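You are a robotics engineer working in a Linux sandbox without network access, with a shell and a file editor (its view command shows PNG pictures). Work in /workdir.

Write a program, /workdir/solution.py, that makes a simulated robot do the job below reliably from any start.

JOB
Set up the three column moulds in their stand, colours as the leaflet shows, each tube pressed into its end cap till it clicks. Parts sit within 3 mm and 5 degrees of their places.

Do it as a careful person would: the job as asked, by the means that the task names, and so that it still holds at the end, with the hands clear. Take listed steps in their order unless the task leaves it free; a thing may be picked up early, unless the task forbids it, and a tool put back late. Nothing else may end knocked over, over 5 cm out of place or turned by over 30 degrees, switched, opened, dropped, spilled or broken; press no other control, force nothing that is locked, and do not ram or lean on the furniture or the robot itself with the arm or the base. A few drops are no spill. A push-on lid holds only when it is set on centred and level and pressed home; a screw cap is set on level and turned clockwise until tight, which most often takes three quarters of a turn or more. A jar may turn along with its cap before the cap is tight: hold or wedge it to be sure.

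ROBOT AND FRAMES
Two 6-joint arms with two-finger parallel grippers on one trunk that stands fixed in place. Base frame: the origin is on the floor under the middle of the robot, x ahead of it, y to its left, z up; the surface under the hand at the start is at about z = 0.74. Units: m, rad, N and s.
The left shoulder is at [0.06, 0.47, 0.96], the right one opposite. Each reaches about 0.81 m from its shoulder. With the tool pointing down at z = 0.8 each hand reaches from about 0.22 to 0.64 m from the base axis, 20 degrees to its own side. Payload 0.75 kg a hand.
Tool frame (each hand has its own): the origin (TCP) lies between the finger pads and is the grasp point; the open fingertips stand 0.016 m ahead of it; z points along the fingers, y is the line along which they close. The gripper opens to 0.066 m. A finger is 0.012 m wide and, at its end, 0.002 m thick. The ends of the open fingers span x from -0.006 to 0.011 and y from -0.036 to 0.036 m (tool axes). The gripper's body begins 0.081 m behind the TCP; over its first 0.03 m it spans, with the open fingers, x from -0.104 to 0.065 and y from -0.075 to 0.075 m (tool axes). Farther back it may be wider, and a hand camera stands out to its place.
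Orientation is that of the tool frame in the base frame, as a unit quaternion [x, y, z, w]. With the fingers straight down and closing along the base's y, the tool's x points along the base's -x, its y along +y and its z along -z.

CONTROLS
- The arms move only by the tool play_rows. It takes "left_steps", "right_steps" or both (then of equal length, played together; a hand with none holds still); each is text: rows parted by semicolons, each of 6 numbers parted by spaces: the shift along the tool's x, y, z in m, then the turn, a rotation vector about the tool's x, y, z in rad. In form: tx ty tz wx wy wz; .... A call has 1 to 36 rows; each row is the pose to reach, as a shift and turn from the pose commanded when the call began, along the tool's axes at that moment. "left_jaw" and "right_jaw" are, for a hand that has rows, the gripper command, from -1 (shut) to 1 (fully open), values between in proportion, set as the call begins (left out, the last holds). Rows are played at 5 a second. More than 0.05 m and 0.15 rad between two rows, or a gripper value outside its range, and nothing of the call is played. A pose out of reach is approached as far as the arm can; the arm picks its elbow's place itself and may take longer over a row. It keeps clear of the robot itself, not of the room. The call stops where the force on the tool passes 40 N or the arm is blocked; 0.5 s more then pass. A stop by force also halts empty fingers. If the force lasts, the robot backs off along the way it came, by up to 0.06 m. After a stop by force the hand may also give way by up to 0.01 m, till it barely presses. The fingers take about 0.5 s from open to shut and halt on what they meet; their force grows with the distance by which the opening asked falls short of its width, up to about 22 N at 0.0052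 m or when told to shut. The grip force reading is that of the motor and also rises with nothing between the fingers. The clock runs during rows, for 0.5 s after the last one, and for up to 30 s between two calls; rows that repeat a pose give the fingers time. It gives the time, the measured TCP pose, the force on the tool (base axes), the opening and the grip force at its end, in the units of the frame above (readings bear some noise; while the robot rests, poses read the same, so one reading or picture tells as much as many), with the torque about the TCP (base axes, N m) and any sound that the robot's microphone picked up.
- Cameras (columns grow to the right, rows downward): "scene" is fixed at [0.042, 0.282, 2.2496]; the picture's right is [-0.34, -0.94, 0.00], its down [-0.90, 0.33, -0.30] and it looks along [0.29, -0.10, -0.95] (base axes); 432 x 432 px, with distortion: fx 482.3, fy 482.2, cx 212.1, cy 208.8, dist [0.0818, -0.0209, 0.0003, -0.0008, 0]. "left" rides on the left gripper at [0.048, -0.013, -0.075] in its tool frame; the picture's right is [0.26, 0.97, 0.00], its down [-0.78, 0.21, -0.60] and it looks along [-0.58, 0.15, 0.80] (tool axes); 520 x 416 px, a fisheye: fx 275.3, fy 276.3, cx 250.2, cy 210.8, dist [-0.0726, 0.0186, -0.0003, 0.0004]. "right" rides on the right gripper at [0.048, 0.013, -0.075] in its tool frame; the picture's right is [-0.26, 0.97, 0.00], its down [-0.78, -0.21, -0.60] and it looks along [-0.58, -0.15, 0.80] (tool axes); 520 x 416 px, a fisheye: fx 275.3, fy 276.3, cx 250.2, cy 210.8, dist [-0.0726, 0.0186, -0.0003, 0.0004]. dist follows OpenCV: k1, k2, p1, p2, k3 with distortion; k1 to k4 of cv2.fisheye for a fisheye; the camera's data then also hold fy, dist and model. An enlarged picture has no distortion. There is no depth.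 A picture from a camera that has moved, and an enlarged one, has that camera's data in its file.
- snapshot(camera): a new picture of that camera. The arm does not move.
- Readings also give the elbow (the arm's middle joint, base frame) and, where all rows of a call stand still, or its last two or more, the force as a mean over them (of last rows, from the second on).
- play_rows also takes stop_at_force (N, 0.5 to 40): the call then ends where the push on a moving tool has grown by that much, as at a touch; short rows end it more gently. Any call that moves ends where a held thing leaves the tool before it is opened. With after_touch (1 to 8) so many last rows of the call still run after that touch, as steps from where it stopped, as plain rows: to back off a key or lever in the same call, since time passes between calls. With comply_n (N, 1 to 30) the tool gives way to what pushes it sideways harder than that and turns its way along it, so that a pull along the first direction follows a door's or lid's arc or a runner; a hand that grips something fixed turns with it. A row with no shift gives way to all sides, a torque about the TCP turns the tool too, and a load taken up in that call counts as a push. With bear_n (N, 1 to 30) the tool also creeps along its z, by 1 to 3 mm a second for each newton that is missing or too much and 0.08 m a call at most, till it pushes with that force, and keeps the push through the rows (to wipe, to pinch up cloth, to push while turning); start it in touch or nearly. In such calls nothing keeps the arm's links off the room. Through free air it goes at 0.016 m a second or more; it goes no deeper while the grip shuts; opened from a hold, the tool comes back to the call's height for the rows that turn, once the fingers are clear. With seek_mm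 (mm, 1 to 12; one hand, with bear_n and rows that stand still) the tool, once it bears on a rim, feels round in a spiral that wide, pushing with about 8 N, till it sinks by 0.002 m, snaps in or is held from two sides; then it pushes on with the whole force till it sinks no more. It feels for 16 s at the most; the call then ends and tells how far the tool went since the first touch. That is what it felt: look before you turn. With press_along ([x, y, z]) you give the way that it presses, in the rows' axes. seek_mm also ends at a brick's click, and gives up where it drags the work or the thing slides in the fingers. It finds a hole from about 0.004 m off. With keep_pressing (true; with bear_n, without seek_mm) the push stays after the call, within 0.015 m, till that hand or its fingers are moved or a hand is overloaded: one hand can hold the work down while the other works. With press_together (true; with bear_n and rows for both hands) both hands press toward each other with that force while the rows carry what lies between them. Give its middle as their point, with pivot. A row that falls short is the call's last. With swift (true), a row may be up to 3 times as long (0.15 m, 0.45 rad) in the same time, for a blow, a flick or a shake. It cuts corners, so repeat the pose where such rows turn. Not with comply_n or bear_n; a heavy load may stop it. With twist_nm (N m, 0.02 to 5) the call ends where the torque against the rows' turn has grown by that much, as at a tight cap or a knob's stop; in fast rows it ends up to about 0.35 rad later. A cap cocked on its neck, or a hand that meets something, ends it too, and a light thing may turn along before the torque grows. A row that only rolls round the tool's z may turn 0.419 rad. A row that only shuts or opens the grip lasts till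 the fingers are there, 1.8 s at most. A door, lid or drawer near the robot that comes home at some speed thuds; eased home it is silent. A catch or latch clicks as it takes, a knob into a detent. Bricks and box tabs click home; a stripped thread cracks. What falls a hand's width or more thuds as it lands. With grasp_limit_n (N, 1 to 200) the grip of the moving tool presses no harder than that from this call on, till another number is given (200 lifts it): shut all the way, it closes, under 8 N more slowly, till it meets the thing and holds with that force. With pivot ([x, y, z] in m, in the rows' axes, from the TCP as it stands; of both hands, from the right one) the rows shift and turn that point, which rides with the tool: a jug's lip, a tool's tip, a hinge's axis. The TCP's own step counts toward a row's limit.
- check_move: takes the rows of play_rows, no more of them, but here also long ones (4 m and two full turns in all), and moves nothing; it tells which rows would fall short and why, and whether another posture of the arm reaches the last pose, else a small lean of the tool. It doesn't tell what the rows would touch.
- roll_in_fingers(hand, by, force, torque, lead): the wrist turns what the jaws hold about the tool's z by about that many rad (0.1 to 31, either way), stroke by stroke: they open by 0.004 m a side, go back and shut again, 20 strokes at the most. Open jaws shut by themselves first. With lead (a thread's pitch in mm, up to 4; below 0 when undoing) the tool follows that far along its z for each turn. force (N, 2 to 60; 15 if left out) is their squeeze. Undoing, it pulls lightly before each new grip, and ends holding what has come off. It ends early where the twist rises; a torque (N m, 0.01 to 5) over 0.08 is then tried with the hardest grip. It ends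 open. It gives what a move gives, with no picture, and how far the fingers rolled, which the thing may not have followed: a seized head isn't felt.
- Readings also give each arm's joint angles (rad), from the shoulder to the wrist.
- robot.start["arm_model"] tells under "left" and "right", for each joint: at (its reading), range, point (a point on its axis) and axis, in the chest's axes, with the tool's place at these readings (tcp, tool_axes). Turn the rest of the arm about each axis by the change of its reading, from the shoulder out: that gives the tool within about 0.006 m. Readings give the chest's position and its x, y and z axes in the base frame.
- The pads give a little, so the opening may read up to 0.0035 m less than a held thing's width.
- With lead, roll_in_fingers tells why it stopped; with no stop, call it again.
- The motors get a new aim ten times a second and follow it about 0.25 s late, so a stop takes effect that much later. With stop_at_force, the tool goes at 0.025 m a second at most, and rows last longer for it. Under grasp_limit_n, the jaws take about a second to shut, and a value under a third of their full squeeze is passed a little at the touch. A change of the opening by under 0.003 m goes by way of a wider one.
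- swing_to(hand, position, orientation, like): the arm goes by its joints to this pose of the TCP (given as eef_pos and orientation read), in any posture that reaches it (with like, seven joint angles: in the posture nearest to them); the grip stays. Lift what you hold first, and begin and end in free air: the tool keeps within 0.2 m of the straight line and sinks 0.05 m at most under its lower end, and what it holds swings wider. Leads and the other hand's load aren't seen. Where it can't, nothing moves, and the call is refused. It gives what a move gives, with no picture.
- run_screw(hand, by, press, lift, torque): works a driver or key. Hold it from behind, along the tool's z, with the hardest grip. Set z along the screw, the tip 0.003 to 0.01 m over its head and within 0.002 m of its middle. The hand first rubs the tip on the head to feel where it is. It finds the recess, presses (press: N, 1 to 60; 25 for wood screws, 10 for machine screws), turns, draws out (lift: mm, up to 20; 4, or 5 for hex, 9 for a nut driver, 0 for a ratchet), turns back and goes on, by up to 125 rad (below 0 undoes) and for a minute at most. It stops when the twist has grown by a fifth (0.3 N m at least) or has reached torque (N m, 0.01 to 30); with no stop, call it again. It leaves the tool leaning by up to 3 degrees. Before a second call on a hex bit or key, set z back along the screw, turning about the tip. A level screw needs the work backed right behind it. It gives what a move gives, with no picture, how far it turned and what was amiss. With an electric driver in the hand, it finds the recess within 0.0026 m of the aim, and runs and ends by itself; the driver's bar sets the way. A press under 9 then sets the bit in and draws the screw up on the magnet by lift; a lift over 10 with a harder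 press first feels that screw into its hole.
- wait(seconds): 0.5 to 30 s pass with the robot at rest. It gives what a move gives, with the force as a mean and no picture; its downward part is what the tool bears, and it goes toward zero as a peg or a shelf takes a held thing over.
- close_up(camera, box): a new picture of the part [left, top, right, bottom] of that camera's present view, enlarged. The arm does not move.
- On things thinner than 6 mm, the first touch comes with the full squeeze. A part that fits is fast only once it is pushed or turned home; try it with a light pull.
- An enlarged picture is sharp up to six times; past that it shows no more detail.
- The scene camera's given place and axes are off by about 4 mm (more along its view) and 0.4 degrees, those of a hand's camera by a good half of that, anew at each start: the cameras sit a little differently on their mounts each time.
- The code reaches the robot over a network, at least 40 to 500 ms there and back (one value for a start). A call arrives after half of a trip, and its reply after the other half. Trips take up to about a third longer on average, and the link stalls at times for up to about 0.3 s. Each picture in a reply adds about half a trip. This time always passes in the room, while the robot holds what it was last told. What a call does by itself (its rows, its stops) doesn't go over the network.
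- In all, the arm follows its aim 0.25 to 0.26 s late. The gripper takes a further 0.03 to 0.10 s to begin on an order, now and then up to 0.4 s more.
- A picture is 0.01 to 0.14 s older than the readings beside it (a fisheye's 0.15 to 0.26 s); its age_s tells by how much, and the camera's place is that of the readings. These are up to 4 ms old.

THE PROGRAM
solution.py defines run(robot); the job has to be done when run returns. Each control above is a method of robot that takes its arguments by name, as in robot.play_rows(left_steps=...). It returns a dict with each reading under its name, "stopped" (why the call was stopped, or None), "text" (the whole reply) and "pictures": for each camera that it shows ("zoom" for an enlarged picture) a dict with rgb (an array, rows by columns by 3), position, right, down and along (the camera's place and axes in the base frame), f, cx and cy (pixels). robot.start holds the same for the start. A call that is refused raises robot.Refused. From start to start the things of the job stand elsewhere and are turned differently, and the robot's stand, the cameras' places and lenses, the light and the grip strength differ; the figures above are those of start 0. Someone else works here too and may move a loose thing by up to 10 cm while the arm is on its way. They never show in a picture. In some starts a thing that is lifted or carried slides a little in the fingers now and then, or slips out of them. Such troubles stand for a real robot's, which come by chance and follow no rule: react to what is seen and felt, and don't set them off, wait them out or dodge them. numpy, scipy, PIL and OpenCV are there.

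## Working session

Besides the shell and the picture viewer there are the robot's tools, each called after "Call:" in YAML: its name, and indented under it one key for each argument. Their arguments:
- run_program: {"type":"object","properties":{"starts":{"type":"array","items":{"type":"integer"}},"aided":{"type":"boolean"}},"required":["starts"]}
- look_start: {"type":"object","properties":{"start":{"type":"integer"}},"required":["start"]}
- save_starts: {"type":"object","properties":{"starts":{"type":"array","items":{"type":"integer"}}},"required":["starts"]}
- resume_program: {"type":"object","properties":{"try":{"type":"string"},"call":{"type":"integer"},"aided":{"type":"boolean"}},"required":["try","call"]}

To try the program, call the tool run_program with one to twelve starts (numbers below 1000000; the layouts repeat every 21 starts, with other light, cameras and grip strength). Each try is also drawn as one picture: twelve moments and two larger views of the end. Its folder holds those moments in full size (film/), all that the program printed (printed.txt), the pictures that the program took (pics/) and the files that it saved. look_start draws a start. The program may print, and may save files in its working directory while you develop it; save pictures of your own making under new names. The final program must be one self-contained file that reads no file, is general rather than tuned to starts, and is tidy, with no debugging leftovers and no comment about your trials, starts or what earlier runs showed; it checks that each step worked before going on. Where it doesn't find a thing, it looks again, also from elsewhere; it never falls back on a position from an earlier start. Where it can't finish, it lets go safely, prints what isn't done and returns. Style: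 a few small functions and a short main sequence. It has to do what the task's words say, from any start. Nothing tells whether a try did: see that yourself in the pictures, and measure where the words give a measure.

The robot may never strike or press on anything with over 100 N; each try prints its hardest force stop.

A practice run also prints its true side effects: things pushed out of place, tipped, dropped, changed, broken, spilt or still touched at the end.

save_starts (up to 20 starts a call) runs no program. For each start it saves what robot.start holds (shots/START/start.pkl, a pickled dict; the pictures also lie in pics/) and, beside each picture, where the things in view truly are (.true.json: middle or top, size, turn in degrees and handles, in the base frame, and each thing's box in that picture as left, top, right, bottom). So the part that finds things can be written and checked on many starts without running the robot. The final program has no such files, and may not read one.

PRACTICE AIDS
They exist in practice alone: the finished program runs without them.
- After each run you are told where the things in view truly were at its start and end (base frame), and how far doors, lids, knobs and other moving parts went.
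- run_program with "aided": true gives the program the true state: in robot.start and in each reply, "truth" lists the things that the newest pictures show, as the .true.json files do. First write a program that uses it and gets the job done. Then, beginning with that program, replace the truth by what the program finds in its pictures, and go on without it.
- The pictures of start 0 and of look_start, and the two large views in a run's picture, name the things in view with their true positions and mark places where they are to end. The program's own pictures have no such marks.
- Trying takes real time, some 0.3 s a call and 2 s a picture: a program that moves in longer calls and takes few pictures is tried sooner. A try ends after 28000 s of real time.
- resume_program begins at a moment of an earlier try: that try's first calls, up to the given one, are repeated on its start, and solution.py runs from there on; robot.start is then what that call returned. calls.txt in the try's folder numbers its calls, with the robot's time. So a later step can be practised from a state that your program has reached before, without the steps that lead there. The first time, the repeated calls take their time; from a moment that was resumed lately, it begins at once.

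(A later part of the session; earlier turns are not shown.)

```bash
cd /workdir && cat src/c_arm.py src/d_bench.py
```

```text
# ---------------------------------------------------------------- arms

UPPER_ARM, ELBOW_CRANK, FOREARM, HAND = 0.3059, 0.1974, 0.3, 0.1997
OPEN = 0.066
WIDTH = {"cap": 0.057, "guide": 0.055, "tube": 0.053, "rod": 0.008, "yoke": 0.022}  # where the fingers hold a part
# How far each joint stays behind its command: always, and for each metre of lever that the hand's weight has on it.
FRICTION, DRAG, SAG = np.array([[2.3, 4.8, 6.4, 3, 3.5, 5.3], [0, 31, 0, 0, 0, 0], [0, 52, 22, 94, 16, 0]]) / 1000
EASY_JOINTS = np.array([1, 0, 1, 0.5, 1, 0])
FLAW_SIZES = np.r_[0.015, 0.015, 0.02, 0.05, 0.05, 0.05, loose(0.01, 0.003, 0.004), 0.02, 0.02, 0.02]
PARKED = np.array([1.45, -0.45, 1.9, 0, 1.55, 0])
CAMERA_AXES = np.array([[0.256, 0.9666, 0], [-0.7757, 0.2054, -0.5967], [-0.5768, 0.153, 0.8025]]).T
FINGER = np.array([(x, y, 16 - back) for back in (0, 8, 16, 26, 36, 48, 61, 74)
                   for x in np.linspace(max(-1 - 0.37 * back, -25), min(9 + 0.35 * back, 31), 2 + back // 18)
                   for y in np.linspace(0.094 * back, min(2.5 + 0.44 * back, 27), 2 + back // 30)]) * MM
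HOUSING = np.vstack([block((-20, 25), (-77, 77), (-100, -70)), block((38, 66), (-27, 27), (-94, -70)),
                     block((-112, -88), (-25, 25), (-125, -100)), block((-88, -40), (-25, 25), (-142, -112)),
                     block((-42, 30), (-36, 36), (-235, -100), 20)]) * MM
SLEEVE = block((-24, 24), (-28, 28), (0, 290), 48) * MM


def hand_points(opening):
    finger = FINGER + Y * opening / 2
    return np.vstack([finger, finger * (1, -1, 1), HOUSING])


class Arm:
    """One arm. Joint angles are as the motors read them; poses are true ones, by what its camera has taught."""

    def __init__(self, robot, name):
        self.robot, self.name, self.side = robot, name, 1 if name == "left" else -1
        self.shoulder = np.add(robot.start["arm_model"][name]["point"][1], robot.start["chest position"])
        self.parked = PARKED * (self.side, 1, 1, 1, 1, 1)
        mirror = np.diag([1, self.side, 1])
        axes = mirror @ CAMERA_AXES * (self.side, 1, 1)
        self.mount = shift(mirror @ (0.048, -0.013, -0.075)) @ turn(Rotation.from_matrix(axes).as_rotvec())
        self.sightings, self.flaws = [], np.zeros(len(FLAW_SIZES))
        self.friction, self.opening, self.clicked = FRICTION, OPEN, False
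        self.other = self.held = self.grip = self.source = None
        self.read(robot.start)
        self.command = self.q - SAG * self.levers(self.q)

    def links(self, q):
        """The poses of elbow and tool for ideal joints."""
        q = np.moveaxis(q, -1, 0)
        elbow = shift(self.shoulder) @ turn(Z, q[0]) @ turn(Y, q[1] + ELBOW_CRANK) @ shift(Z * UPPER_ARM) @ turn(Y, q[2] - ELBOW_CRANK)
        return elbow, elbow @ shift(Z * FOREARM) @ turn(Z, q[3]) @ turn(Y, q[4]) @ turn(Z, q[5]) @ shift(Z * HAND)

    def tool(self, q=None, flaws=None):
        q, flaws = self.q if q is None else q, self.flaws if flaws is None else flaws
        return shift(flaws[6:9]) @ self.links(q + flaws[:6])[1] @ motion(flaws[9:], 0 * Z)

    @property
    def inward(self):
        return -apply(turn(Z, self.q[0]), X)

    def jacobian(self, q, point=np.eye(4)):
        poses = self.tool(q + 1e-5 * np.eye(7, 6)) @ point
        return difference(poses[:6], poses[6]).T / 1e-5

    def levers(self, q):
        heights = (self.tool(q[..., None, :] + 1e-5 * np.eye(7, 6)) @ shift(Z * -0.12))[..., 2, 3]
        return (heights[..., 6:] - heights[..., :6]) / 1e-5

    def solve(self, poses):
        """The joint angles for tool poses; NaN where the arm does not get there."""
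        poses = shift(-self.flaws[6:9]) @ poses @ inv(motion(self.flaws[9:], 0 * Z))
        x, y, z = np.moveaxis(poses[..., :3, 3] - HAND * poses[..., :3, 2] - self.shoulder, -1, 0)
        bend = np.arccos(np.clip((x * x + y * y + z * z - UPPER_ARM ** 2 - FOREARM ** 2) / (2 * UPPER_ARM * FOREARM), -1, 1))
        waist = np.arctan2(y, x)
        lift = np.arctan2(np.hypot(x, y), z) - np.arctan2(FOREARM * np.sin(bend), UPPER_ARM + FOREARM * np.cos(bend))
        m = turn(Y, -lift - bend) @ turn(Z, -waist) @ poses
        twist, pitch, roll = np.arctan2(m[..., 1, 2], m[..., 0, 2]), np.arccos(m[..., 2, 2].clip(-1, 1)), np.arctan2(m[..., 2, 1], -m[..., 2, 0])
        fine = ((bend > 0.2) & (bend < 2.5) & (np.hypot(x, y) > 0.19) & (lift < 1.39) & (abs(twist) < 2.9) & (abs(roll) < 3)
                & (pitch > 0.15) & (pitch < np.where(abs(roll) < 1.8, 2, 1.65)))
        q = np.stack([waist, lift - ELBOW_CRANK, bend + ELBOW_CRANK, twist, pitch, roll], -1) - self.flaws[:6]
        return np.where(fine[..., None], q, np.nan)

    def learn(self, camera_pose):
        """Fits the arm's flaws to the places where its camera was seen to be."""
        self.sightings = [s for s in self.sightings if abs(s[0] - self.q).max() > 0.1] + [(self.q, camera_pose @ inv(self.mount))]
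        DEV.note("sight", self.name, self.q, camera_pose @ inv(self.mount))  #DEV
        postures, seen = map(np.array, zip(*self.sightings))

        def misses(flaws):
            return np.append(difference(self.tool(postures, flaws), seen) / loose(0.001, 0.004), flaws / FLAW_SIZES)
        now = misses(self.flaws)
        slopes = np.stack([(misses(self.flaws + 1e-5 * e) - now) / 1e-5 for e in np.eye(len(self.flaws))], 1)
        self.flaws = self.flaws - np.linalg.lstsq(slopes, now, rcond=None)[0]

    def body(self, q, opening=None):
        """Points on hand and forearm, for one or many postures."""
        elbow = shift(self.flaws[6:9]) @ self.links(q + self.flaws[:6])[0]
        return np.concatenate([apply(self.tool(q), hand_points(opening or self.opening)), apply(elbow, SLEEVE)], -2)

    def screens(self, q, width):
        """The hand as things that hide others."""
        fingers = self.tool(q) @ shift(X * 0.003) @ turn(Z, np.array([0, np.pi])) @ shift(Y * width / 2)
        return [Thing("palm", "black", self.tool(q)), *(Thing("finger", "black", pose) for pose in fingers)]

    def look(self, centre, radius):
        return close_up(self.robot, self.name, self.tool() @ self.mount, centre, radius)

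    def read(self, reply):
        q = np.delete(reply[self.name + "_joint angles"], 2) * (-self.side, 1, 1, -self.side, 1, -self.side)
        miss = reply[self.name + "_eef_pos"] - self.links(q)[1][:3, 3]
        slopes = self.jacobian(q)[:3]
        self.q = q + slopes.T @ np.linalg.solve(slopes @ slopes.T + 0.02 * np.eye(3), miss)
        self.width = reply[self.name + "_gripper_width"]
        self.clicked |= any(sound in reply["text"].partition("heard:")[2] for sound in ("snap", "click"))

    def play(self, commands, **options):
        """Sends joint commands as rows, split where they would be too long."""
        rows = [self.command]
        for q in commands:
            step = difference(self.links(q)[1], self.links(rows[-1])[1])
            rows += list(np.linspace(rows[-1], q, int(max(norm(step[:3]) / 0.047, norm(step[3:]) / 0.145)) + 2)[1:])
        for k in range(1, len(rows), 36):
            steps = inv(self.links(self.command)[1]) @ self.links(np.array(rows[k:k + 36]))[1]
            text = ";".join(" ".join(f"{v:.6f}" for v in difference(step, np.eye(4))) for step in steps)
            reply = self.robot.play_rows(**{self.name + "_steps": text}, **options)
            self.read(reply)
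            self.other.read(reply)
            self.command = rows[k:k + 36][-1]
            short = "out of reach" in reply["text"]
            if reply["stopped"] or short:
                self.command = self.q if reply["stopped"] else self.q - SAG * self.levers(self.q)
            self.check_grip()
            if reply["stopped"] or short:
                raise Setback(f"the {self.name} arm was {reply['stopped'] or 'at the end of its reach'}")

    def check_grip(self):
        part = self.held
        if part:
            part.pose = self.tool() @ self.grip
        if part and self.width < 0.4 * WIDTH[part.kind]:
            part.pose = self.held = None
            self.jaws(self.opening)
            raise Slip(f"the {part} has left the fingers")

    def follow(self, path, free=True, **options):
        """Goes through the postures, each joint led by its friction; where the way is free it learns from its miss."""
        leads = [np.zeros(6)]
        for step in np.diff([self.q, *path], axis=0):
            leads.append(np.where(abs(step) > 0.0003, np.sign(step), leads[-1]))
        begin = self.q  #DEV
        levers = self.levers(np.array(path))
        resting = path - SAG * levers
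        commands = resting + leads[1:] * (self.friction + DRAG * levers)
        self.play([*commands, commands[-1], commands[-1], resting[-1]], **options)
        miss = (path[-1] - self.q).clip(-0.02, 0.02)
        DEV.note("follow", self.name, path[-1], path[-1] - begin, miss, resting[-1] - path[-1], self.friction + DRAG * levers[-1], difference(self.tool(), self.tool(path[-1])), free)  #DEV
        if free:
            self.command = self.command - miss * (0.4, 0.55, 0.3, 0.3, 0.3, 0.3)
            self.friction = (self.friction + leads[-1] * miss * (0.1, 0.25, 0.06, 0.03, 0.06, 0.03)).clip(-0.2 * DRAG, 0.013)

    def towards(self, pose, point=np.eye(4), spin=1.0, q=None):
        """The nearest posture that brings a point of the tool to the pose; spin weighs its turn about the vertical."""
        q = self.q if q is None else q
        weight = np.array([1, 1, 1, 0.1, 0.1, 0.1 * spin])
        for _ in range(4):
            slopes, miss = self.jacobian(q, point) * weight[:, None], weight * offset(pose, self.tool(q) @ point, spin)
            q = q + np.linalg.solve(slopes.T @ slopes + 2e-4 * np.eye(6), slopes.T @ miss)
        return q

    def line(self, pose, point, spin, pace):
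        """The postures that take a point of the tool straight to the pose."""
        begin, path = self.tool() @ point, [self.q]
        step = offset(pose, begin, spin)
        for part in np.linspace(0, 1, int(max(norm(step[:3]) / pace, norm(step[3:5]) / 0.06)) + 2)[1:]:
            path.append(self.towards(motion(step * part, begin[:3, 3]) @ begin, point, spin, path[-1]))
        return np.array(path[1:])

    def slide(self, pose, point=np.eye(4), spin=1.0, pace=0.012, **options):
        self.follow(self.line(pose, point, spin, pace), **options)

    def wriggle(self, mouth, spin, width, heights):
        """Lowers what it holds from one height over the mouth to the other, circling by the easy joints to find its way in."""
        rows, corners = np.arange(33), [self.q, *(self.towards(shift(Z * z) @ mouth, self.grip, spin) for z in heights)]
        path = np.stack([np.interp(rows, (-1, 3, 24), joint) for joint in np.transpose(corners)], 1)
        sweep = np.interp(rows, (2, 6, 28, 32), (0, 0.6 * width, width, 0)) * (0.65 * np.exp(0.8j * rows) + 0.35 * np.exp(0.35j * rows))
        slopes = self.jacobian(path[-1], self.grip)[:3] * EASY_JOINTS
        easy = slopes.T @ inv(slopes @ slopes.T + 0.0003 * np.eye(3))
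        self.follow(path + np.c_[sweep.real, sweep.imag] @ easy.T[:2] * EASY_JOINTS, free=False)

    def rise(self, height, inward=0.0):
        self.slide(shift(Z * height + self.inward * inward) @ self.tool())

    def settle(self, pose, point=np.eye(4), spin=1.0, within=0.001, tries=4):
        """Moves a point of the tool to the pose, again and again till the readings agree."""
        for _ in range(tries):
            miss = offset(pose, self.tool() @ point, spin)
            if norm(miss * (1, 1, 0.35, 0.03, 0.03, 0.03 * spin)) < within:
                return
            self.slide(pose, point, spin)

    def jaws(self, opening):
        self.opening = opening or self.opening
        self.play([self.command] * 3, **{self.name + "_jaw": float(np.clip(2 * opening / OPEN - 1, -1, 1))})


# ---------------------------------------------------------------- the bench as the scene camera shows it

PAINTS = ("purple", "teal", "yellow")
BOARD_FROM_STAND = shift((-0.07, 0, 0))
BENCH_MIDDLE, TABLE_SPAN = np.array([0.52, 0.05, TABLE_Z]), (0.33, 0.63)
TRUNK = Thing("trunk", "black", shift(X * 0.06))
LEAFLET_LEAN = 1.03
SEAT = {"cap": 10.2, "yoke": 68.2, "tube": 14.2, "rod": 14.2, "guide": 116.4}  # mm over the stand's foot
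LYING = {"cap": np.pi / 2, "guide": np.pi / 2, "tube": 1.545, "rod": 1.69}  # tilt of a part on its side
Stance = namedtuple("Stance", "trust attitudes sway lift", defaults=(0.002, 0))  # give or take sway, about lift over the ground


class Bench:
    """What stands where."""

    def __init__(self, robot):
        self.robot, self.camera = robot, View(robot.start["pictures"]["scene"]).pose
        self.arms = left, right = Arm(robot, "left"), Arm(robot, "right")
        left.other, right.other = right, left
        self.stand, self.board, self.leaflet = Thing("stand", "wooden"), Thing("board", "green"), Thing("leaflet", "white")
        self.parts = [Thing("yoke", "wooden"), *(Thing(*name) for name in [("cap", "orange"), ("tube", "white")] * 3),
                      *(Thing(kind, colour) for kind in ("guide", "rod") for colour in PAINTS)]
        self.setbacks, self.dice = 0, np.random.default_rng(0)

    def whim(self):
        """A random cost that grows with each setback, so that the next try goes another way."""
        return self.dice.uniform(0, min(3, self.setbacks) / 2)

    def things(self, *without):
        held = [arm.held for arm in self.arms]
        return [t for t in (self.stand, self.board, self.leaflet, *self.parts) if t.pose is not None and t not in (*without, *held)]

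    def missing(self):
        return [t for t in (self.stand, self.leaflet, *self.parts) if t.pose is None]

    def fixture(self):
        """The stand with all that is seated in it."""
        return replace(self.stand, riders=[t.at(inv(self.stand.pose) @ t.pose) for t in self.parts if t.slot is not None])

    def screens(self, *without):
        """All that may hide something, the hands and what they hold included."""
        things = [t for t in (self.stand, *self.parts) if t.pose is not None and t not in without]
        return things + [screen for arm in self.arms for screen in arm.screens(arm.q, arm.width)]

    def look(self, centre, radius):
        return close_up(self.robot, "scene", self.camera, np.asarray(centre, float), radius)

    def seat(self, kind, slot):
        """Where a part belongs; slots count from the left."""
        return self.stand.pose @ shift(np.array([0, (1 - slot) * PITCH, SEAT[kind]]) * MM)

    def rested(self, thing, way=Z):
        """The thing's pose, moved along the way onto whatever is under it."""
        points = surface(thing)
        floor = np.full(len(points), {"stand": BOARD_Z, "yoke": BOARD_Z + 0.01, "leaflet": BOARD_Z}.get(thing.kind, TABLE_Z))
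        for fixture in (self.board, self.stand) if thing.kind in SEAT else ():
            plate = SHAPES[fixture.kind][0]
            over = (abs(apply(inv(fixture.pose), points)[:, :2]) / MM + 5 < plate.size).all(1)
            floor[over] = floor[over].clip(BOARD_Z + plate.z1 * MM)
        return shift(way / way[2] * (floor - points[:, 2]).max()) @ thing.pose


def stances(kind):
    """The ways in which a thing may stand, lie, sit on another or lean, the likeliest first."""
    if kind == "leaflet":
        return [Stance(1, turn(Z, np.arange(-0.5, 0.51, 0.03)) @ turn(Y, -LEAFLET_LEAN), 0.03)]
    if kind in ROUND:
        level = usual = [np.eye(4)]
        upset = [Stance(1, [turn(v[3:]) for v in leans(0.27)[1:]], 0.2), Stance(0.9, [turn(Y, np.pi)]),
                 Stance(1, turn(Z, np.arange(48) * np.pi / 24) @ turn(Y, LYING[kind]), 0.03)]
        askew = [[turn(v[3:]) for v in leans(*angles, count=32)[1:]] for angles in np.arange(1, 16).reshape(5, 3) * np.pi / 16]
    else:
        level, usual = turn(Z, np.arange(-1.56, 1.6, 0.03)), turn(Z, np.arange(-0.21, 0.22, 0.03))
        upset, askew = [Stance(1, level, 0.03)], [[turn(v[3:]) @ pose for v in leans(0.2)[1:] for pose in level[::2]]]
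    odd = [Stance(0.85, level, lift=lift) for lift in (0.03, 0.06, 0.09, 0.12)] + [Stance(0.85, some, 0.2, 0.005) for some in askew]
    return [Stance(1, usual, 0.03), *upset] if kind == "stand" else [Stance(1, usual), *upset, *odd]


def candidates(bench, view, thing, upset):
    """Scored poses at which the thing's outline and colour show in a wide view; once upset, it may lie, also on the stand."""
    ground = [bench.stand, *(t for t in bench.parts if t.slot is not None and t.kind != thing.kind)] * upset
    mask, step = view.mask(thing.colour, bench.things(bench.board, *ground)), 0.08 if thing.kind in ROUND else 0.2
    level = BOARD_Z + (0.015 if upset else HEIGHT[thing.kind] * MM / 2)
    spots = view.on_level(np.argwhere(mask)[:, ::-1], level)
    cells, counts = np.unique(np.round(spots[:, :2] / step) * step, axis=0, return_counts=True)
    middle = BENCH_MIDDLE if bench.stand.pose is None else bench.stand.middle + X * 0.04
    cells = cells[(counts > 25) & (abs(cells - middle[:2]) - step / 2 < TABLE_SPAN).all(1)]
    attitudes = [a for stance in stances(thing.kind)[:None if upset else 1] if not stance.lift for a in stance.attitudes]
    scored = [(0, shift((*cell, level) - thing.at(a).middle) @ a) for cell in cells for a in attitudes]
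    for spread, grain in ((0.6 * step, 0.003), (0.015, 0.0015)):
        scored = match(view, thing, [pose for _, pose in scored], spread, mask=mask, grain=grain)[:30]
        scored = [(score, bench.rested(thing.at(pose), pose[:3, 3] - view.eye)) for score, pose in scored]
    return [(score, pose) for score, pose in scored if (abs(thing.at(pose).middle - middle)[:2] < TABLE_SPAN).all()]


def collar_right(view, thing):
    """The pose of the thing; a lying tube is turned end for end if its collar would be at the brighter end."""
    if thing.kind != "tube" or abs(thing.pose[2, 2]) > 0.4:
        return thing.pose
    ends = view.project(apply(thing.pose, np.outer((6, 104), Z) * MM) + Z * 0.025).astype(int).clip(0, view.size - 1)
    foot, collar = view.rgb[ends[:, 1], ends[:, 0]].sum(1)
    return motion(np.r_[0, 0, 0, thing.pose[:3, 0] * np.pi * (collar > foot)], thing.middle) @ thing.pose


def colour_agrees(view, mask, thing):
    """How well the thing's colour fills its outline and ends there, from 0 to 1; wood glares too much to tell."""
    if thing.colour == "wooden":
        return 1
    ground = view.on_level(np.indices(mask.shape)[::-1, ::3, ::3].reshape(2, -1).T, TABLE_Z)
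    inside, around = (hidden(thing, ground, view.eye, skin) for skin in (0, -8))
    filled = np.subtract(*(mask[::3, ::3].ravel()[area].sum() / (area.sum() + 1) for area in (inside, around & ~inside)))
    return np.clip(filled / (0.5 if abs(thing.pose[2, 2]) < 0.4 else 0.04 if thing.colour == "white" else 0.3), 0, 1)


def fit_stance(bench, view, mask, thing, spot, stance):
    """The best fit of the thing near the spot, in that stance."""
    def rest(pose):
        way = thing.at(pose).middle - view.eye
        return collar_right(view, thing.at(shift(way / way[2] * stance.lift) @ bench.rested(thing.at(pose), way)))

    def fitted(pose):
        for reaches in ((8, 8, 5, 5, 3), (3, 2, 1.5)):
            pose, *_ = fit = refine(view, thing.at(pose), slack, screens, rest(pose), reaches)
        return fit

    slack, screens = (0.03, 0.03, 0.0002 + stance.lift, stance.sway, stance.sway, 0.2), [t for t in bench.things() if t.kind in ROUND]
    poses = [shift(spot - thing.at(a).middle) @ a for a in stance.attitudes]
    for spread, keep in ((0.7 * extent(thing.kind), 12), (0.012, 8)):
        poses = [rest(pose) for _, pose in match(view, thing, poses, spread, screens, mask, 0.002)[:keep]]
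    return max(map(fitted, poses), key=lambda fit: fit.count)


def inspect(bench, look, thing, spot):
    """Fits the thing in a close view of the spot; a less likely stance has to fit much better, and the colour has to agree."""
    view = look(spot, 0.03 + 1.2 * extent(thing.kind))
    mask, best = view.mask(thing.colour, [t for t in bench.things() if t.kind == thing.kind]), Fit(None, 0)
    for stance in stances(thing.kind):
        fit = fit_stance(bench, view, mask, thing, spot, stance)
        DEV.say("    try", thing, fit, stance[2:])  #DEV
        fit = fit._replace(share=fit.share * np.clip(fit.count / 50, 0, 1) * stance.trust * colour_agrees(view, mask, thing.at(fit.pose)))
        best = fit if fit.share * fit.count > 1.2 * best.share * best.count + 3 else best
        if best.share > 0.8:
            break
    best.pose is None or DEV.fit(view, thing.at(best.pose), best, [])  #DEV
    DEV.say("inspect", thing, best)  #DEV
    return best


def search(bench, look, thing, views, upset):
    """Gives the thing a pose if the wide views show it."""
    scored = [s for view in views for s in candidates(bench, view, thing, upset)]
    best, taken, tried = Fit(None, 0.55 + 0.09 * bench.whim()), [t.middle for t in bench.things() if t.kind in ROUND], []
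    for _, pose in sorted(scored, key=lambda s: -s[0]):
        spot = thing.at(pose).middle
        if best.share < 0.7 and len(tried) < 6 and all(norm(spot - other) > 0.03 for other in tried + taken):
            tried.append(spot)
            fit = inspect(bench, look, thing, spot)
            if fit.share > 0.45 and norm(thing.at(fit.pose).middle - spot) > 0.02:
                fit = inspect(bench, look, thing, thing.at(fit.pose).middle)
            best = max(best, fit, key=lambda fit: fit.share)
    thing.pose = best.pose


def level_camera(bench):
    """The stand is level on its board, which tells how the scene camera is off."""
    view = bench.look(bench.stand.middle, 0.19)
    seen = locate(view, bench.stand, loose(0.03, 0.1), 0.01).pose
    bench.stand.pose = shift((*seen[:2, 3], BOARD_Z)) @ turn(Z, np.arctan2(-seen[0, 1], seen[1, 1]))
    bench.camera[:], bench.board.pose = bench.stand.pose @ inv(seen) @ bench.camera, bench.stand.pose @ BOARD_FROM_STAND


def from_above(bench):
    """Yields the scene camera and where it is to look, each time with the arms parked another way."""
    for waist in (PARKED[0], 2.0, -0.3):
        park(bench, waist)
        yield bench.look, [BENCH_MIDDLE + (x, y, 0) for x in (-0.16, 0.16) for y in (-0.43, 0, 0.43)]


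def from_the_hands(bench):
    """Yields a hand's camera and where it is to look, each time from another place."""
    for arm in bench.arms:
        park(bench)
        for spot in (apply(bench.board.pose, np.array([x, arm.side * y, 0])) for y in (0.45, 0.15) for x in (-0.1, 0.15)):
            travel(bench, arm, max(vantages(bench, arm, spot, (0.38,)), key=lambda q: arm.tool(q)[2, 3], default=arm.q))
            yield arm.look, [spot]


def survey(bench, outlooks):
    """Looks for every thing that has no pose, from one outlook after another."""
    for look, spots in outlooks(bench) if bench.missing() else ():
        views = [look(spot, 0.32) for spot in spots]
        for upset in (False, True):
            in_vain = []
            for thing in bench.missing():
                if str(thing) not in in_vain and (thing is bench.stand or bench.stand.pose is not None):
                    search(bench, look, thing, views, upset)
                if thing.pose is None:
                    in_vain.append(str(thing))
                elif thing is bench.stand:
                    level_camera(bench)
        DEV.say("SURVEY missing", *bench.missing())  #DEV
        if not bench.missing():
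            return
    if bench.leaflet.pose is None:
        raise Setback(f"the {bench.missing()[0]} is not to be seen")


def read_leaflet(bench):
    """The colours of the moulds from left to right, as the leaflet's view from above shows them."""
    moulds = apply(bench.leaflet.pose, np.array([block((-97, -77), (y - 10, y + 10), (0, 0), 1) for y in (-130, -151, -172)]) * MM)
    view = bench.look(moulds.mean((0, 1)), 0.09)
    r, g, b = cv2.split(np.log(cv2.remap(cv2.blur(view.rgb, (3, 3)), np.float32(view.project(moulds)), None, cv2.INTER_LINEAR) + 5.0))
    signs = {"purple": b - g + 0.5 * (r - g), "teal": g - r, "yellow": np.minimum(r, g) - b}
    order = {np.percentile(sign, 88, axis=1).argmax(): colour for colour, sign in signs.items()}
    DEV.say("leaflet", {c: np.percentile(s, 88, axis=1).round(2).tolist() for c, s in signs.items()})  #DEV
    if len(order) < 3:
        raise Setback("the leaflet's colours can't be read")
    return [order[slot] for slot in range(3)]
```

```bash
cd /workdir && cat src/e_plan.py
```

```text
# ---------------------------------------------------------------- planning

# Ways to hold a part: place on it (y, z in mm), mm ahead of the TCP, least and most degrees off its axis, cost.
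HOLDS = {"cap": [(0, 19, 8, 0, 56, 0), (0, 6, 8, 128, 144, 1)],
         "guide": [(0, 17.5, 8, 0, 48, 0), (0, 11.5, 8, 128, 144, 1)],
         "tube": [(0, 102, 5, 0, 64, 0), (0, 84, 4, 56, 104, 1), (0, 26, 4, 88, 136, 2)],
         "rod": [(0, 132, 4, 24, 80, 0), (0, 105, 12, 48, 96, 2), (0, 45, 10, 64, 144, 3)],
         "yoke": [(y, 8, 8, 0, 48, 0) for y in (-PITCH / 2, PITCH / 2)]}
# What a part goes into or over on its way down, and how high over its seat it is when it gets there.
GATES = {"cap": [("stand", 0.0078)], "yoke": [("stand", 0.021)], "tube": [("yoke", 0.066), ("cap", 0.02)],
         "rod": [("tube", 0.11)], "guide": [("rod", 0.042), ("tube", 0.008)]}
RISE, HOVER = 0.04, 0.006
ON_BOARD, BEFORE_BOARD = (-118, 118), (-183, -183)  # where parts may be set down between two moves, in mm from the board's middle
Plan = namedtuple("Plan", "cost arm hold pick_spin put_spin goal")


def gape(part):
    return min(OPEN, WIDTH[part.kind] + 0.024)


def room(things, points):
    """How much room the points have to the things and the table."""
    low, high = points.reshape(-1, 3).min(0), points.reshape(-1, 3).max(0)
    near = [t for t in things if t.kind not in ROUND or norm(t.middle - t.middle.clip(low, high)) < 0.11]
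    return np.minimum(distance([TRUNK, *near], points), points[..., 2] - TABLE_Z)


def strain(q):
    """How awkward postures are; infinite if they are out of reach."""
    _, lift, elbow, twist, pitch, roll = np.moveaxis(q, -1, 0)
    cost = (np.exp((0.7 - elbow) / 0.14) + np.exp((elbow - 2.6) / 0.1) + np.exp((lift - 1.15) / 0.03) + np.exp((0.27 - pitch) / 0.08)
            + 0.15 * twist ** 2 + 0.06 * roll ** 2 + np.exp((abs(roll) - 2.9) / 0.06))
    return np.nan_to_num(cost, nan=np.inf)


def crowding(things, arm, q, opening):
    """How near the arm comes to things in these postures; infinite if it would touch."""
    gaps = room(things, arm.body(q, opening))
    gaps[..., 2 * len(FINGER):] -= 0.006
    return np.where(gaps.min(-1) < -0.001, np.inf, 0.5 * np.exp(-gaps / 0.004).sum(-1))


def holds(kind):
    for y, z, ahead, least, most, cost in HOLDS[kind]:
        for lean in {k * a for a in range(least, most + 1, 8) for k in (-1, 1)}:
            hold = shift((0, y * MM, z * MM)) @ turn(Y, np.pi - np.radians(lean)) @ shift((-4 * MM, 0, -ahead * MM))
            yield hold, cost + ((abs(lean) - 24) / 60) ** 2


def headroom(bench, part, pose):
    """How far straight up from the pose the part is free to be carried."""
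    free = bench.seat(part.kind, 1)[2, 3] + GATES[part.kind][0][1] + 0.02
    in_stand = min(norm((bench.seat(part.kind, slot) - pose)[:2, 3]) for slot in range(3)) < 0.015
    return max(RISE, in_stand * (free - pose[2, 3]))


def plan_move(bench, arm, part, start, goal):
    """The best way for the arm to take the part from the start and lower it into the goal."""
    things = bench.things(part)
    spins = turn(Z, np.arange(0, 2 * np.pi, np.pi / 18 if part.kind in ROUND else np.pi))
    ends = [shift(np.outer((0, 0.5, 1), Z * headroom(bench, part, pose)))[:, None] @ pose @ spins for pose in (start, shift(Z * 0.002) @ goal)]
    options, seating = [], headroom(bench, part, goal) > RISE
    for hold, cost in holds(part.kind):
        blind = seating and part.kind == "rod" and hold[0, 2] < 0  # the fingers hide the stand from their camera
        postures = np.array([arm.solve(poses @ hold) for poses in ends])
        costs = strain(postures).max(1) + (cost + 4 * blind + bench.whim()) / 2
        options.append((costs.min(1).sum(), hold, postures, costs))
    best = Plan(np.inf, arm, None, None, None, goal)
    for bound, hold, postures, costs in sorted(options, key=lambda option: option[0]):
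        if bound >= best.cost:
            break
        for q, cost in zip(postures, costs):
            cost[cost < np.inf] += crowding(things, arm, q[:, cost < np.inf], gape(part)).max(0)
        if costs.min(1).sum() < best.cost:
            best = Plan(costs.min(1).sum(), arm, hold, *spins[costs.argmin(1)], goal)
    return best


def free_poses(bench, part, arms, attitude, count, strip=ON_BOARD):
    """A few empty and level places for the part in that attitude, handy for the arms."""
    spots = apply(bench.board.pose, block(strip, (-390, 390), (0, 0), 20) * MM)
    centred = shift(-part.at(attitude).middle * (1, 1, 0)) @ attitude
    ground = spots[:, None] + surface(part.at(centred))[::2] * (1, 1, 0)
    on_board = (abs(apply(inv(bench.board.pose), ground)[..., :2]) / MM < SHAPES["board"][0].size).all(2)
    battens = Thing("battens", "wooden", bench.board.pose @ shift((-0.085, 0, 0)))
    space = distance([TRUNK, battens, *bench.things(part, bench.board)], ground + Z * 0.004).min(1)
    cost = np.max([abs(norm((spots - arm.shoulder)[:, :2], axis=1) - 0.45) for arm in arms], axis=0) + 0.2 * np.exp(-space / 0.02)
    chosen = []
    for k in np.argsort(cost):
        if len(set(on_board[k])) == 1 and space[k] > 0.01 and all(norm(spots[k] - spot) > 0.04 for spot in chosen):
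            chosen.append(spots[k])
    return [bench.rested(part.at(shift(spot) @ centred)) for spot in chosen[:count]]


def plan_next(bench, part, goal):
    """The part's next move: into its goal, else upright to where a hand can take it on, else laid so that it can be stood up."""
    def best(plans):
        return min(plans, key=lambda plan: plan.cost, default=Plan(np.inf, *[None] * 5))

    def by_way_of(pose, onward):
        plan = plan_move(bench, near, part, part.pose, pose)
        return plan._replace(cost=plan.cost + 3 + onward(pose).cost) if plan.cost < np.inf else plan

    def finish(pose):
        return best(plan_move(bench, arm, part, pose, goal) for arm in bench.arms)

    def stand_up(pose):
        return best(plan_move(bench, near, part, pose, upright) for upright in free_poses(bench, part, [near], np.eye(4), 2))

    near, far = (min(bench.arms, key=lambda arm: norm(arm.shoulder - pose[:3, 3])) for pose in (part.pose, goal))
    plan = finish(part.pose) if tilt(part.pose) < 0.7 else best([])
    for kinds, bearable, strip in ((ROUND, 5, ON_BOARD), (SQUAT, 12, BEFORE_BOARD)):
        if part.kind in kinds and plan.cost > bearable:
            plan = best([plan, *(by_way_of(pose, finish) for pose in free_poses(bench, part, (near, far), np.eye(4), 4, strip))])
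    if plan.cost == np.inf and part.kind in ROUND:
        lying = turn(Z, np.arange(8) * np.pi / 4) @ turn(Y, LYING[part.kind])
        plan = best(by_way_of(pose, stand_up) for attitude in lying for pose in free_poses(bench, part, [near], attitude, 2))
    if plan.cost == np.inf:
        raise Setback(f"no hand can take the {part} where it is")
    DEV.say("plan", part, plan)  #DEV
    return plan


def spaced(arm, corners, easing):
    """Postures along the way through the corners, a row apart; at both ends the steps grow and shrink by the easing."""
    tools = arm.tool(corners)
    lengths = [max(norm(difference(a, b)[:3]) / 0.034, norm(p - q) / 0.15, 0.01) for a, b, p, q in zip(tools, tools[1:], corners, corners[1:])]
    marks = np.r_[0, np.cumsum(lengths)]
    steps = np.minimum(1, easing * np.minimum(k := np.arange(1, int(marks[-1] + 1 / easing) + 1), k[::-1]))
    return np.stack([np.interp(np.cumsum(steps) / steps.sum() * marks[-1], marks, joint) for joint in corners.T], 1)


def travel(bench, arm, goal):
    """Takes the arm, with what it holds, to a posture by the shortest of some detours that is clear."""
    if abs(goal - arm.q).max() < 0.03:
        return
    things, other = bench.things(), cKDTree(arm.other.body(arm.other.q))
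    load = surface(arm.held.at(arm.grip)) if arm.held else np.zeros((1, 3))

    def gaps(path):
        points = np.concatenate([arm.body(path), apply(arm.tool(path), load)], 1)
        return np.minimum(room(things, points).min(1), other.query(points[:, ::3], distance_upper_bound=0.08)[0].min(1) - 0.03)

    def detours(q):
        inward = -apply(turn(Z, q[0]), X)
        moves = [Z * up + inward * back for up in (0, 0.03, 0.06, 0.1, 0.15, 0.21) for back in (0, 0.05, 0.13) if up or back]
        return [q, *(p for p in arm.solve(shift(moves) @ arm.tool(q)) if abs(p - q).max() < 1.5)]

    ways = [np.array([arm.q, a, b, goal]) for a in detours(arm.q) for b in detours(goal)]
    ends, end_gaps, best = arm.tool(ways[0][::3])[:, None, :3, 3], gaps(ways[0][::3])[:, None], (-np.inf, None)
    for way in sorted(ways, key=lambda way: norm(np.diff(way, axis=0) * (1, 1, 1, 0.3, 0.3, 0.3), axis=1).sum()):
        path = spaced(arm, way, 0.08)
        wanted = (end_gaps - 0.003 + 0.15 * norm(arm.tool(path)[:, :3, 3] - ends, axis=2)).min(0).clip(None, 0.025)
        best = max(best, (((gaps(path) - wanted) / wanted.clip(0.006)).min(), way), key=lambda option: option[0])
        if best[0] >= 0:
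            break
    DEV.say("travel", arm.name, "spare %.2f" % best[0])  #DEV
    if best[0] < -0.85:
        raise Setback(f"the {arm.name} arm has no clear way")
    arm.follow(spaced(arm, best[1], 0.3))


def park(bench, waist=PARKED[0]):
    """Lifts the hands over all that may stand on the table and swings them aside."""
    for arm in sorted(bench.arms, key=lambda arm: -arm.tool()[2, 3]):
        low = TABLE_Z + 0.19 - arm.tool()[2, 3]
        if low > 0:
            arm.rise(low, low / 4)
        travel(bench, arm, np.r_[arm.side * waist, PARKED[1:]])


def vantages(bench, arm, target, ranges, busy=np.full((1, 3), 9.0)):
    """Clear postures in which the arm's camera looks down at the target from one of the ranges."""
    sight = turn(Y, 0.25)[:3, :3] @ unit(-arm.mount[:3, 3])
    bearing = np.arctan2(*(target - arm.shoulder)[1::-1])
    stances = [(lean, 0) for lean in (0.15, 0.3, 0.45, 0.6)] + [(lean, roll) for lean in (0.85, 1.0, 1.15) for roll in (-2.8, 2.8)]
    q = arm.solve(np.array([shift(target) @ turn(Z, bearing + side) @ turn(Y, np.pi - lean) @ turn(Z, roll) @ shift(-arm.mount[:3, 3] - reach * sight)
                            for side in np.arange(-0.75, 0.8, 0.25) for lean, roll in stances for reach in ranges]))
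    q = q[strain(q) < 2.5]
    points = arm.body(q, OPEN)[:, ::2]
    return q[(room(bench.things(), points).min(1) > 0.025) & (cKDTree(busy).query(points, distance_upper_bound=0.1)[0].min(1) > 0.065)]


def calibrate(bench, arm):
    """Finds how the hand's camera sits by its fingers, then how the arm's readings are off by views of the stand."""
    travel(bench, arm.other, arm.other.parked)
    options = vantages(bench, arm, bench.stand.middle, (0.26, 0.33, 0.4))
    chosen = [options[np.argmax(arm.tool(options)[:, 2, 3] - abs(options[:, 5]))]]
    while len(chosen) < 3:
        chosen.append(options[np.argmax(norm(options[:, None] - chosen, axis=2).min(1) - 9 * (options[:, 5] * arm.side < -2))])
    for q in chosen:
        travel(bench, arm, q)
        if not arm.sightings:
            view = close_up(bench.robot, arm.name, arm.mount, 0 * Z, 0.055)
            fingers = Thing("fingers", "black", np.eye(4))
            fit = locate(view, fingers, loose(0.003, 0.002), 0.007, (), depths_and_rolls(view, fingers, 0.06, 0))
            DEV.say("fingers", fit)  #DEV
            arm.mount = inv(fit.pose) @ arm.mount if fit.share > 0.6 else arm.mount
        steady(bench, arm, arm.look(bench.stand.middle, 0.16), rough=True)
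    if len(arm.sightings) < 2:
        raise Setback(f"the {arm.name} camera does not find the stand")


def steady(bench, arm, view, rough=False):
    """Corrects the pose of a view of the arm's camera by the stand in it; tells whether the stand was made out."""
    stand, screens = bench.fixture(), [t for t in bench.screens(bench.stand) if t.slot is None]
    pose = view.pose
    for spread, slack, depth, roll in [(0.045, loose(0.02, 0.1), 0.06, 0.12)] * rough + [(0.01, loose(0.003, 0.01), 0, 0)]:
        fit = locate(View(view.lens, pose), stand, slack, spread, screens, depths_and_rolls(view, stand, depth, roll))
        pose = stand.pose @ inv(fit.pose) @ pose
    DEV.say("steady", view.lens.get("number"), arm.name, "s%.2f n%d" % fit[1:3], difference(pose @ inv(arm.mount), arm.tool()))  #DEV
    if fit.share < 0.45:
        return False
    view.pose = pose
    if fit.count > 100:
        arm.learn(pose)
    return True
```

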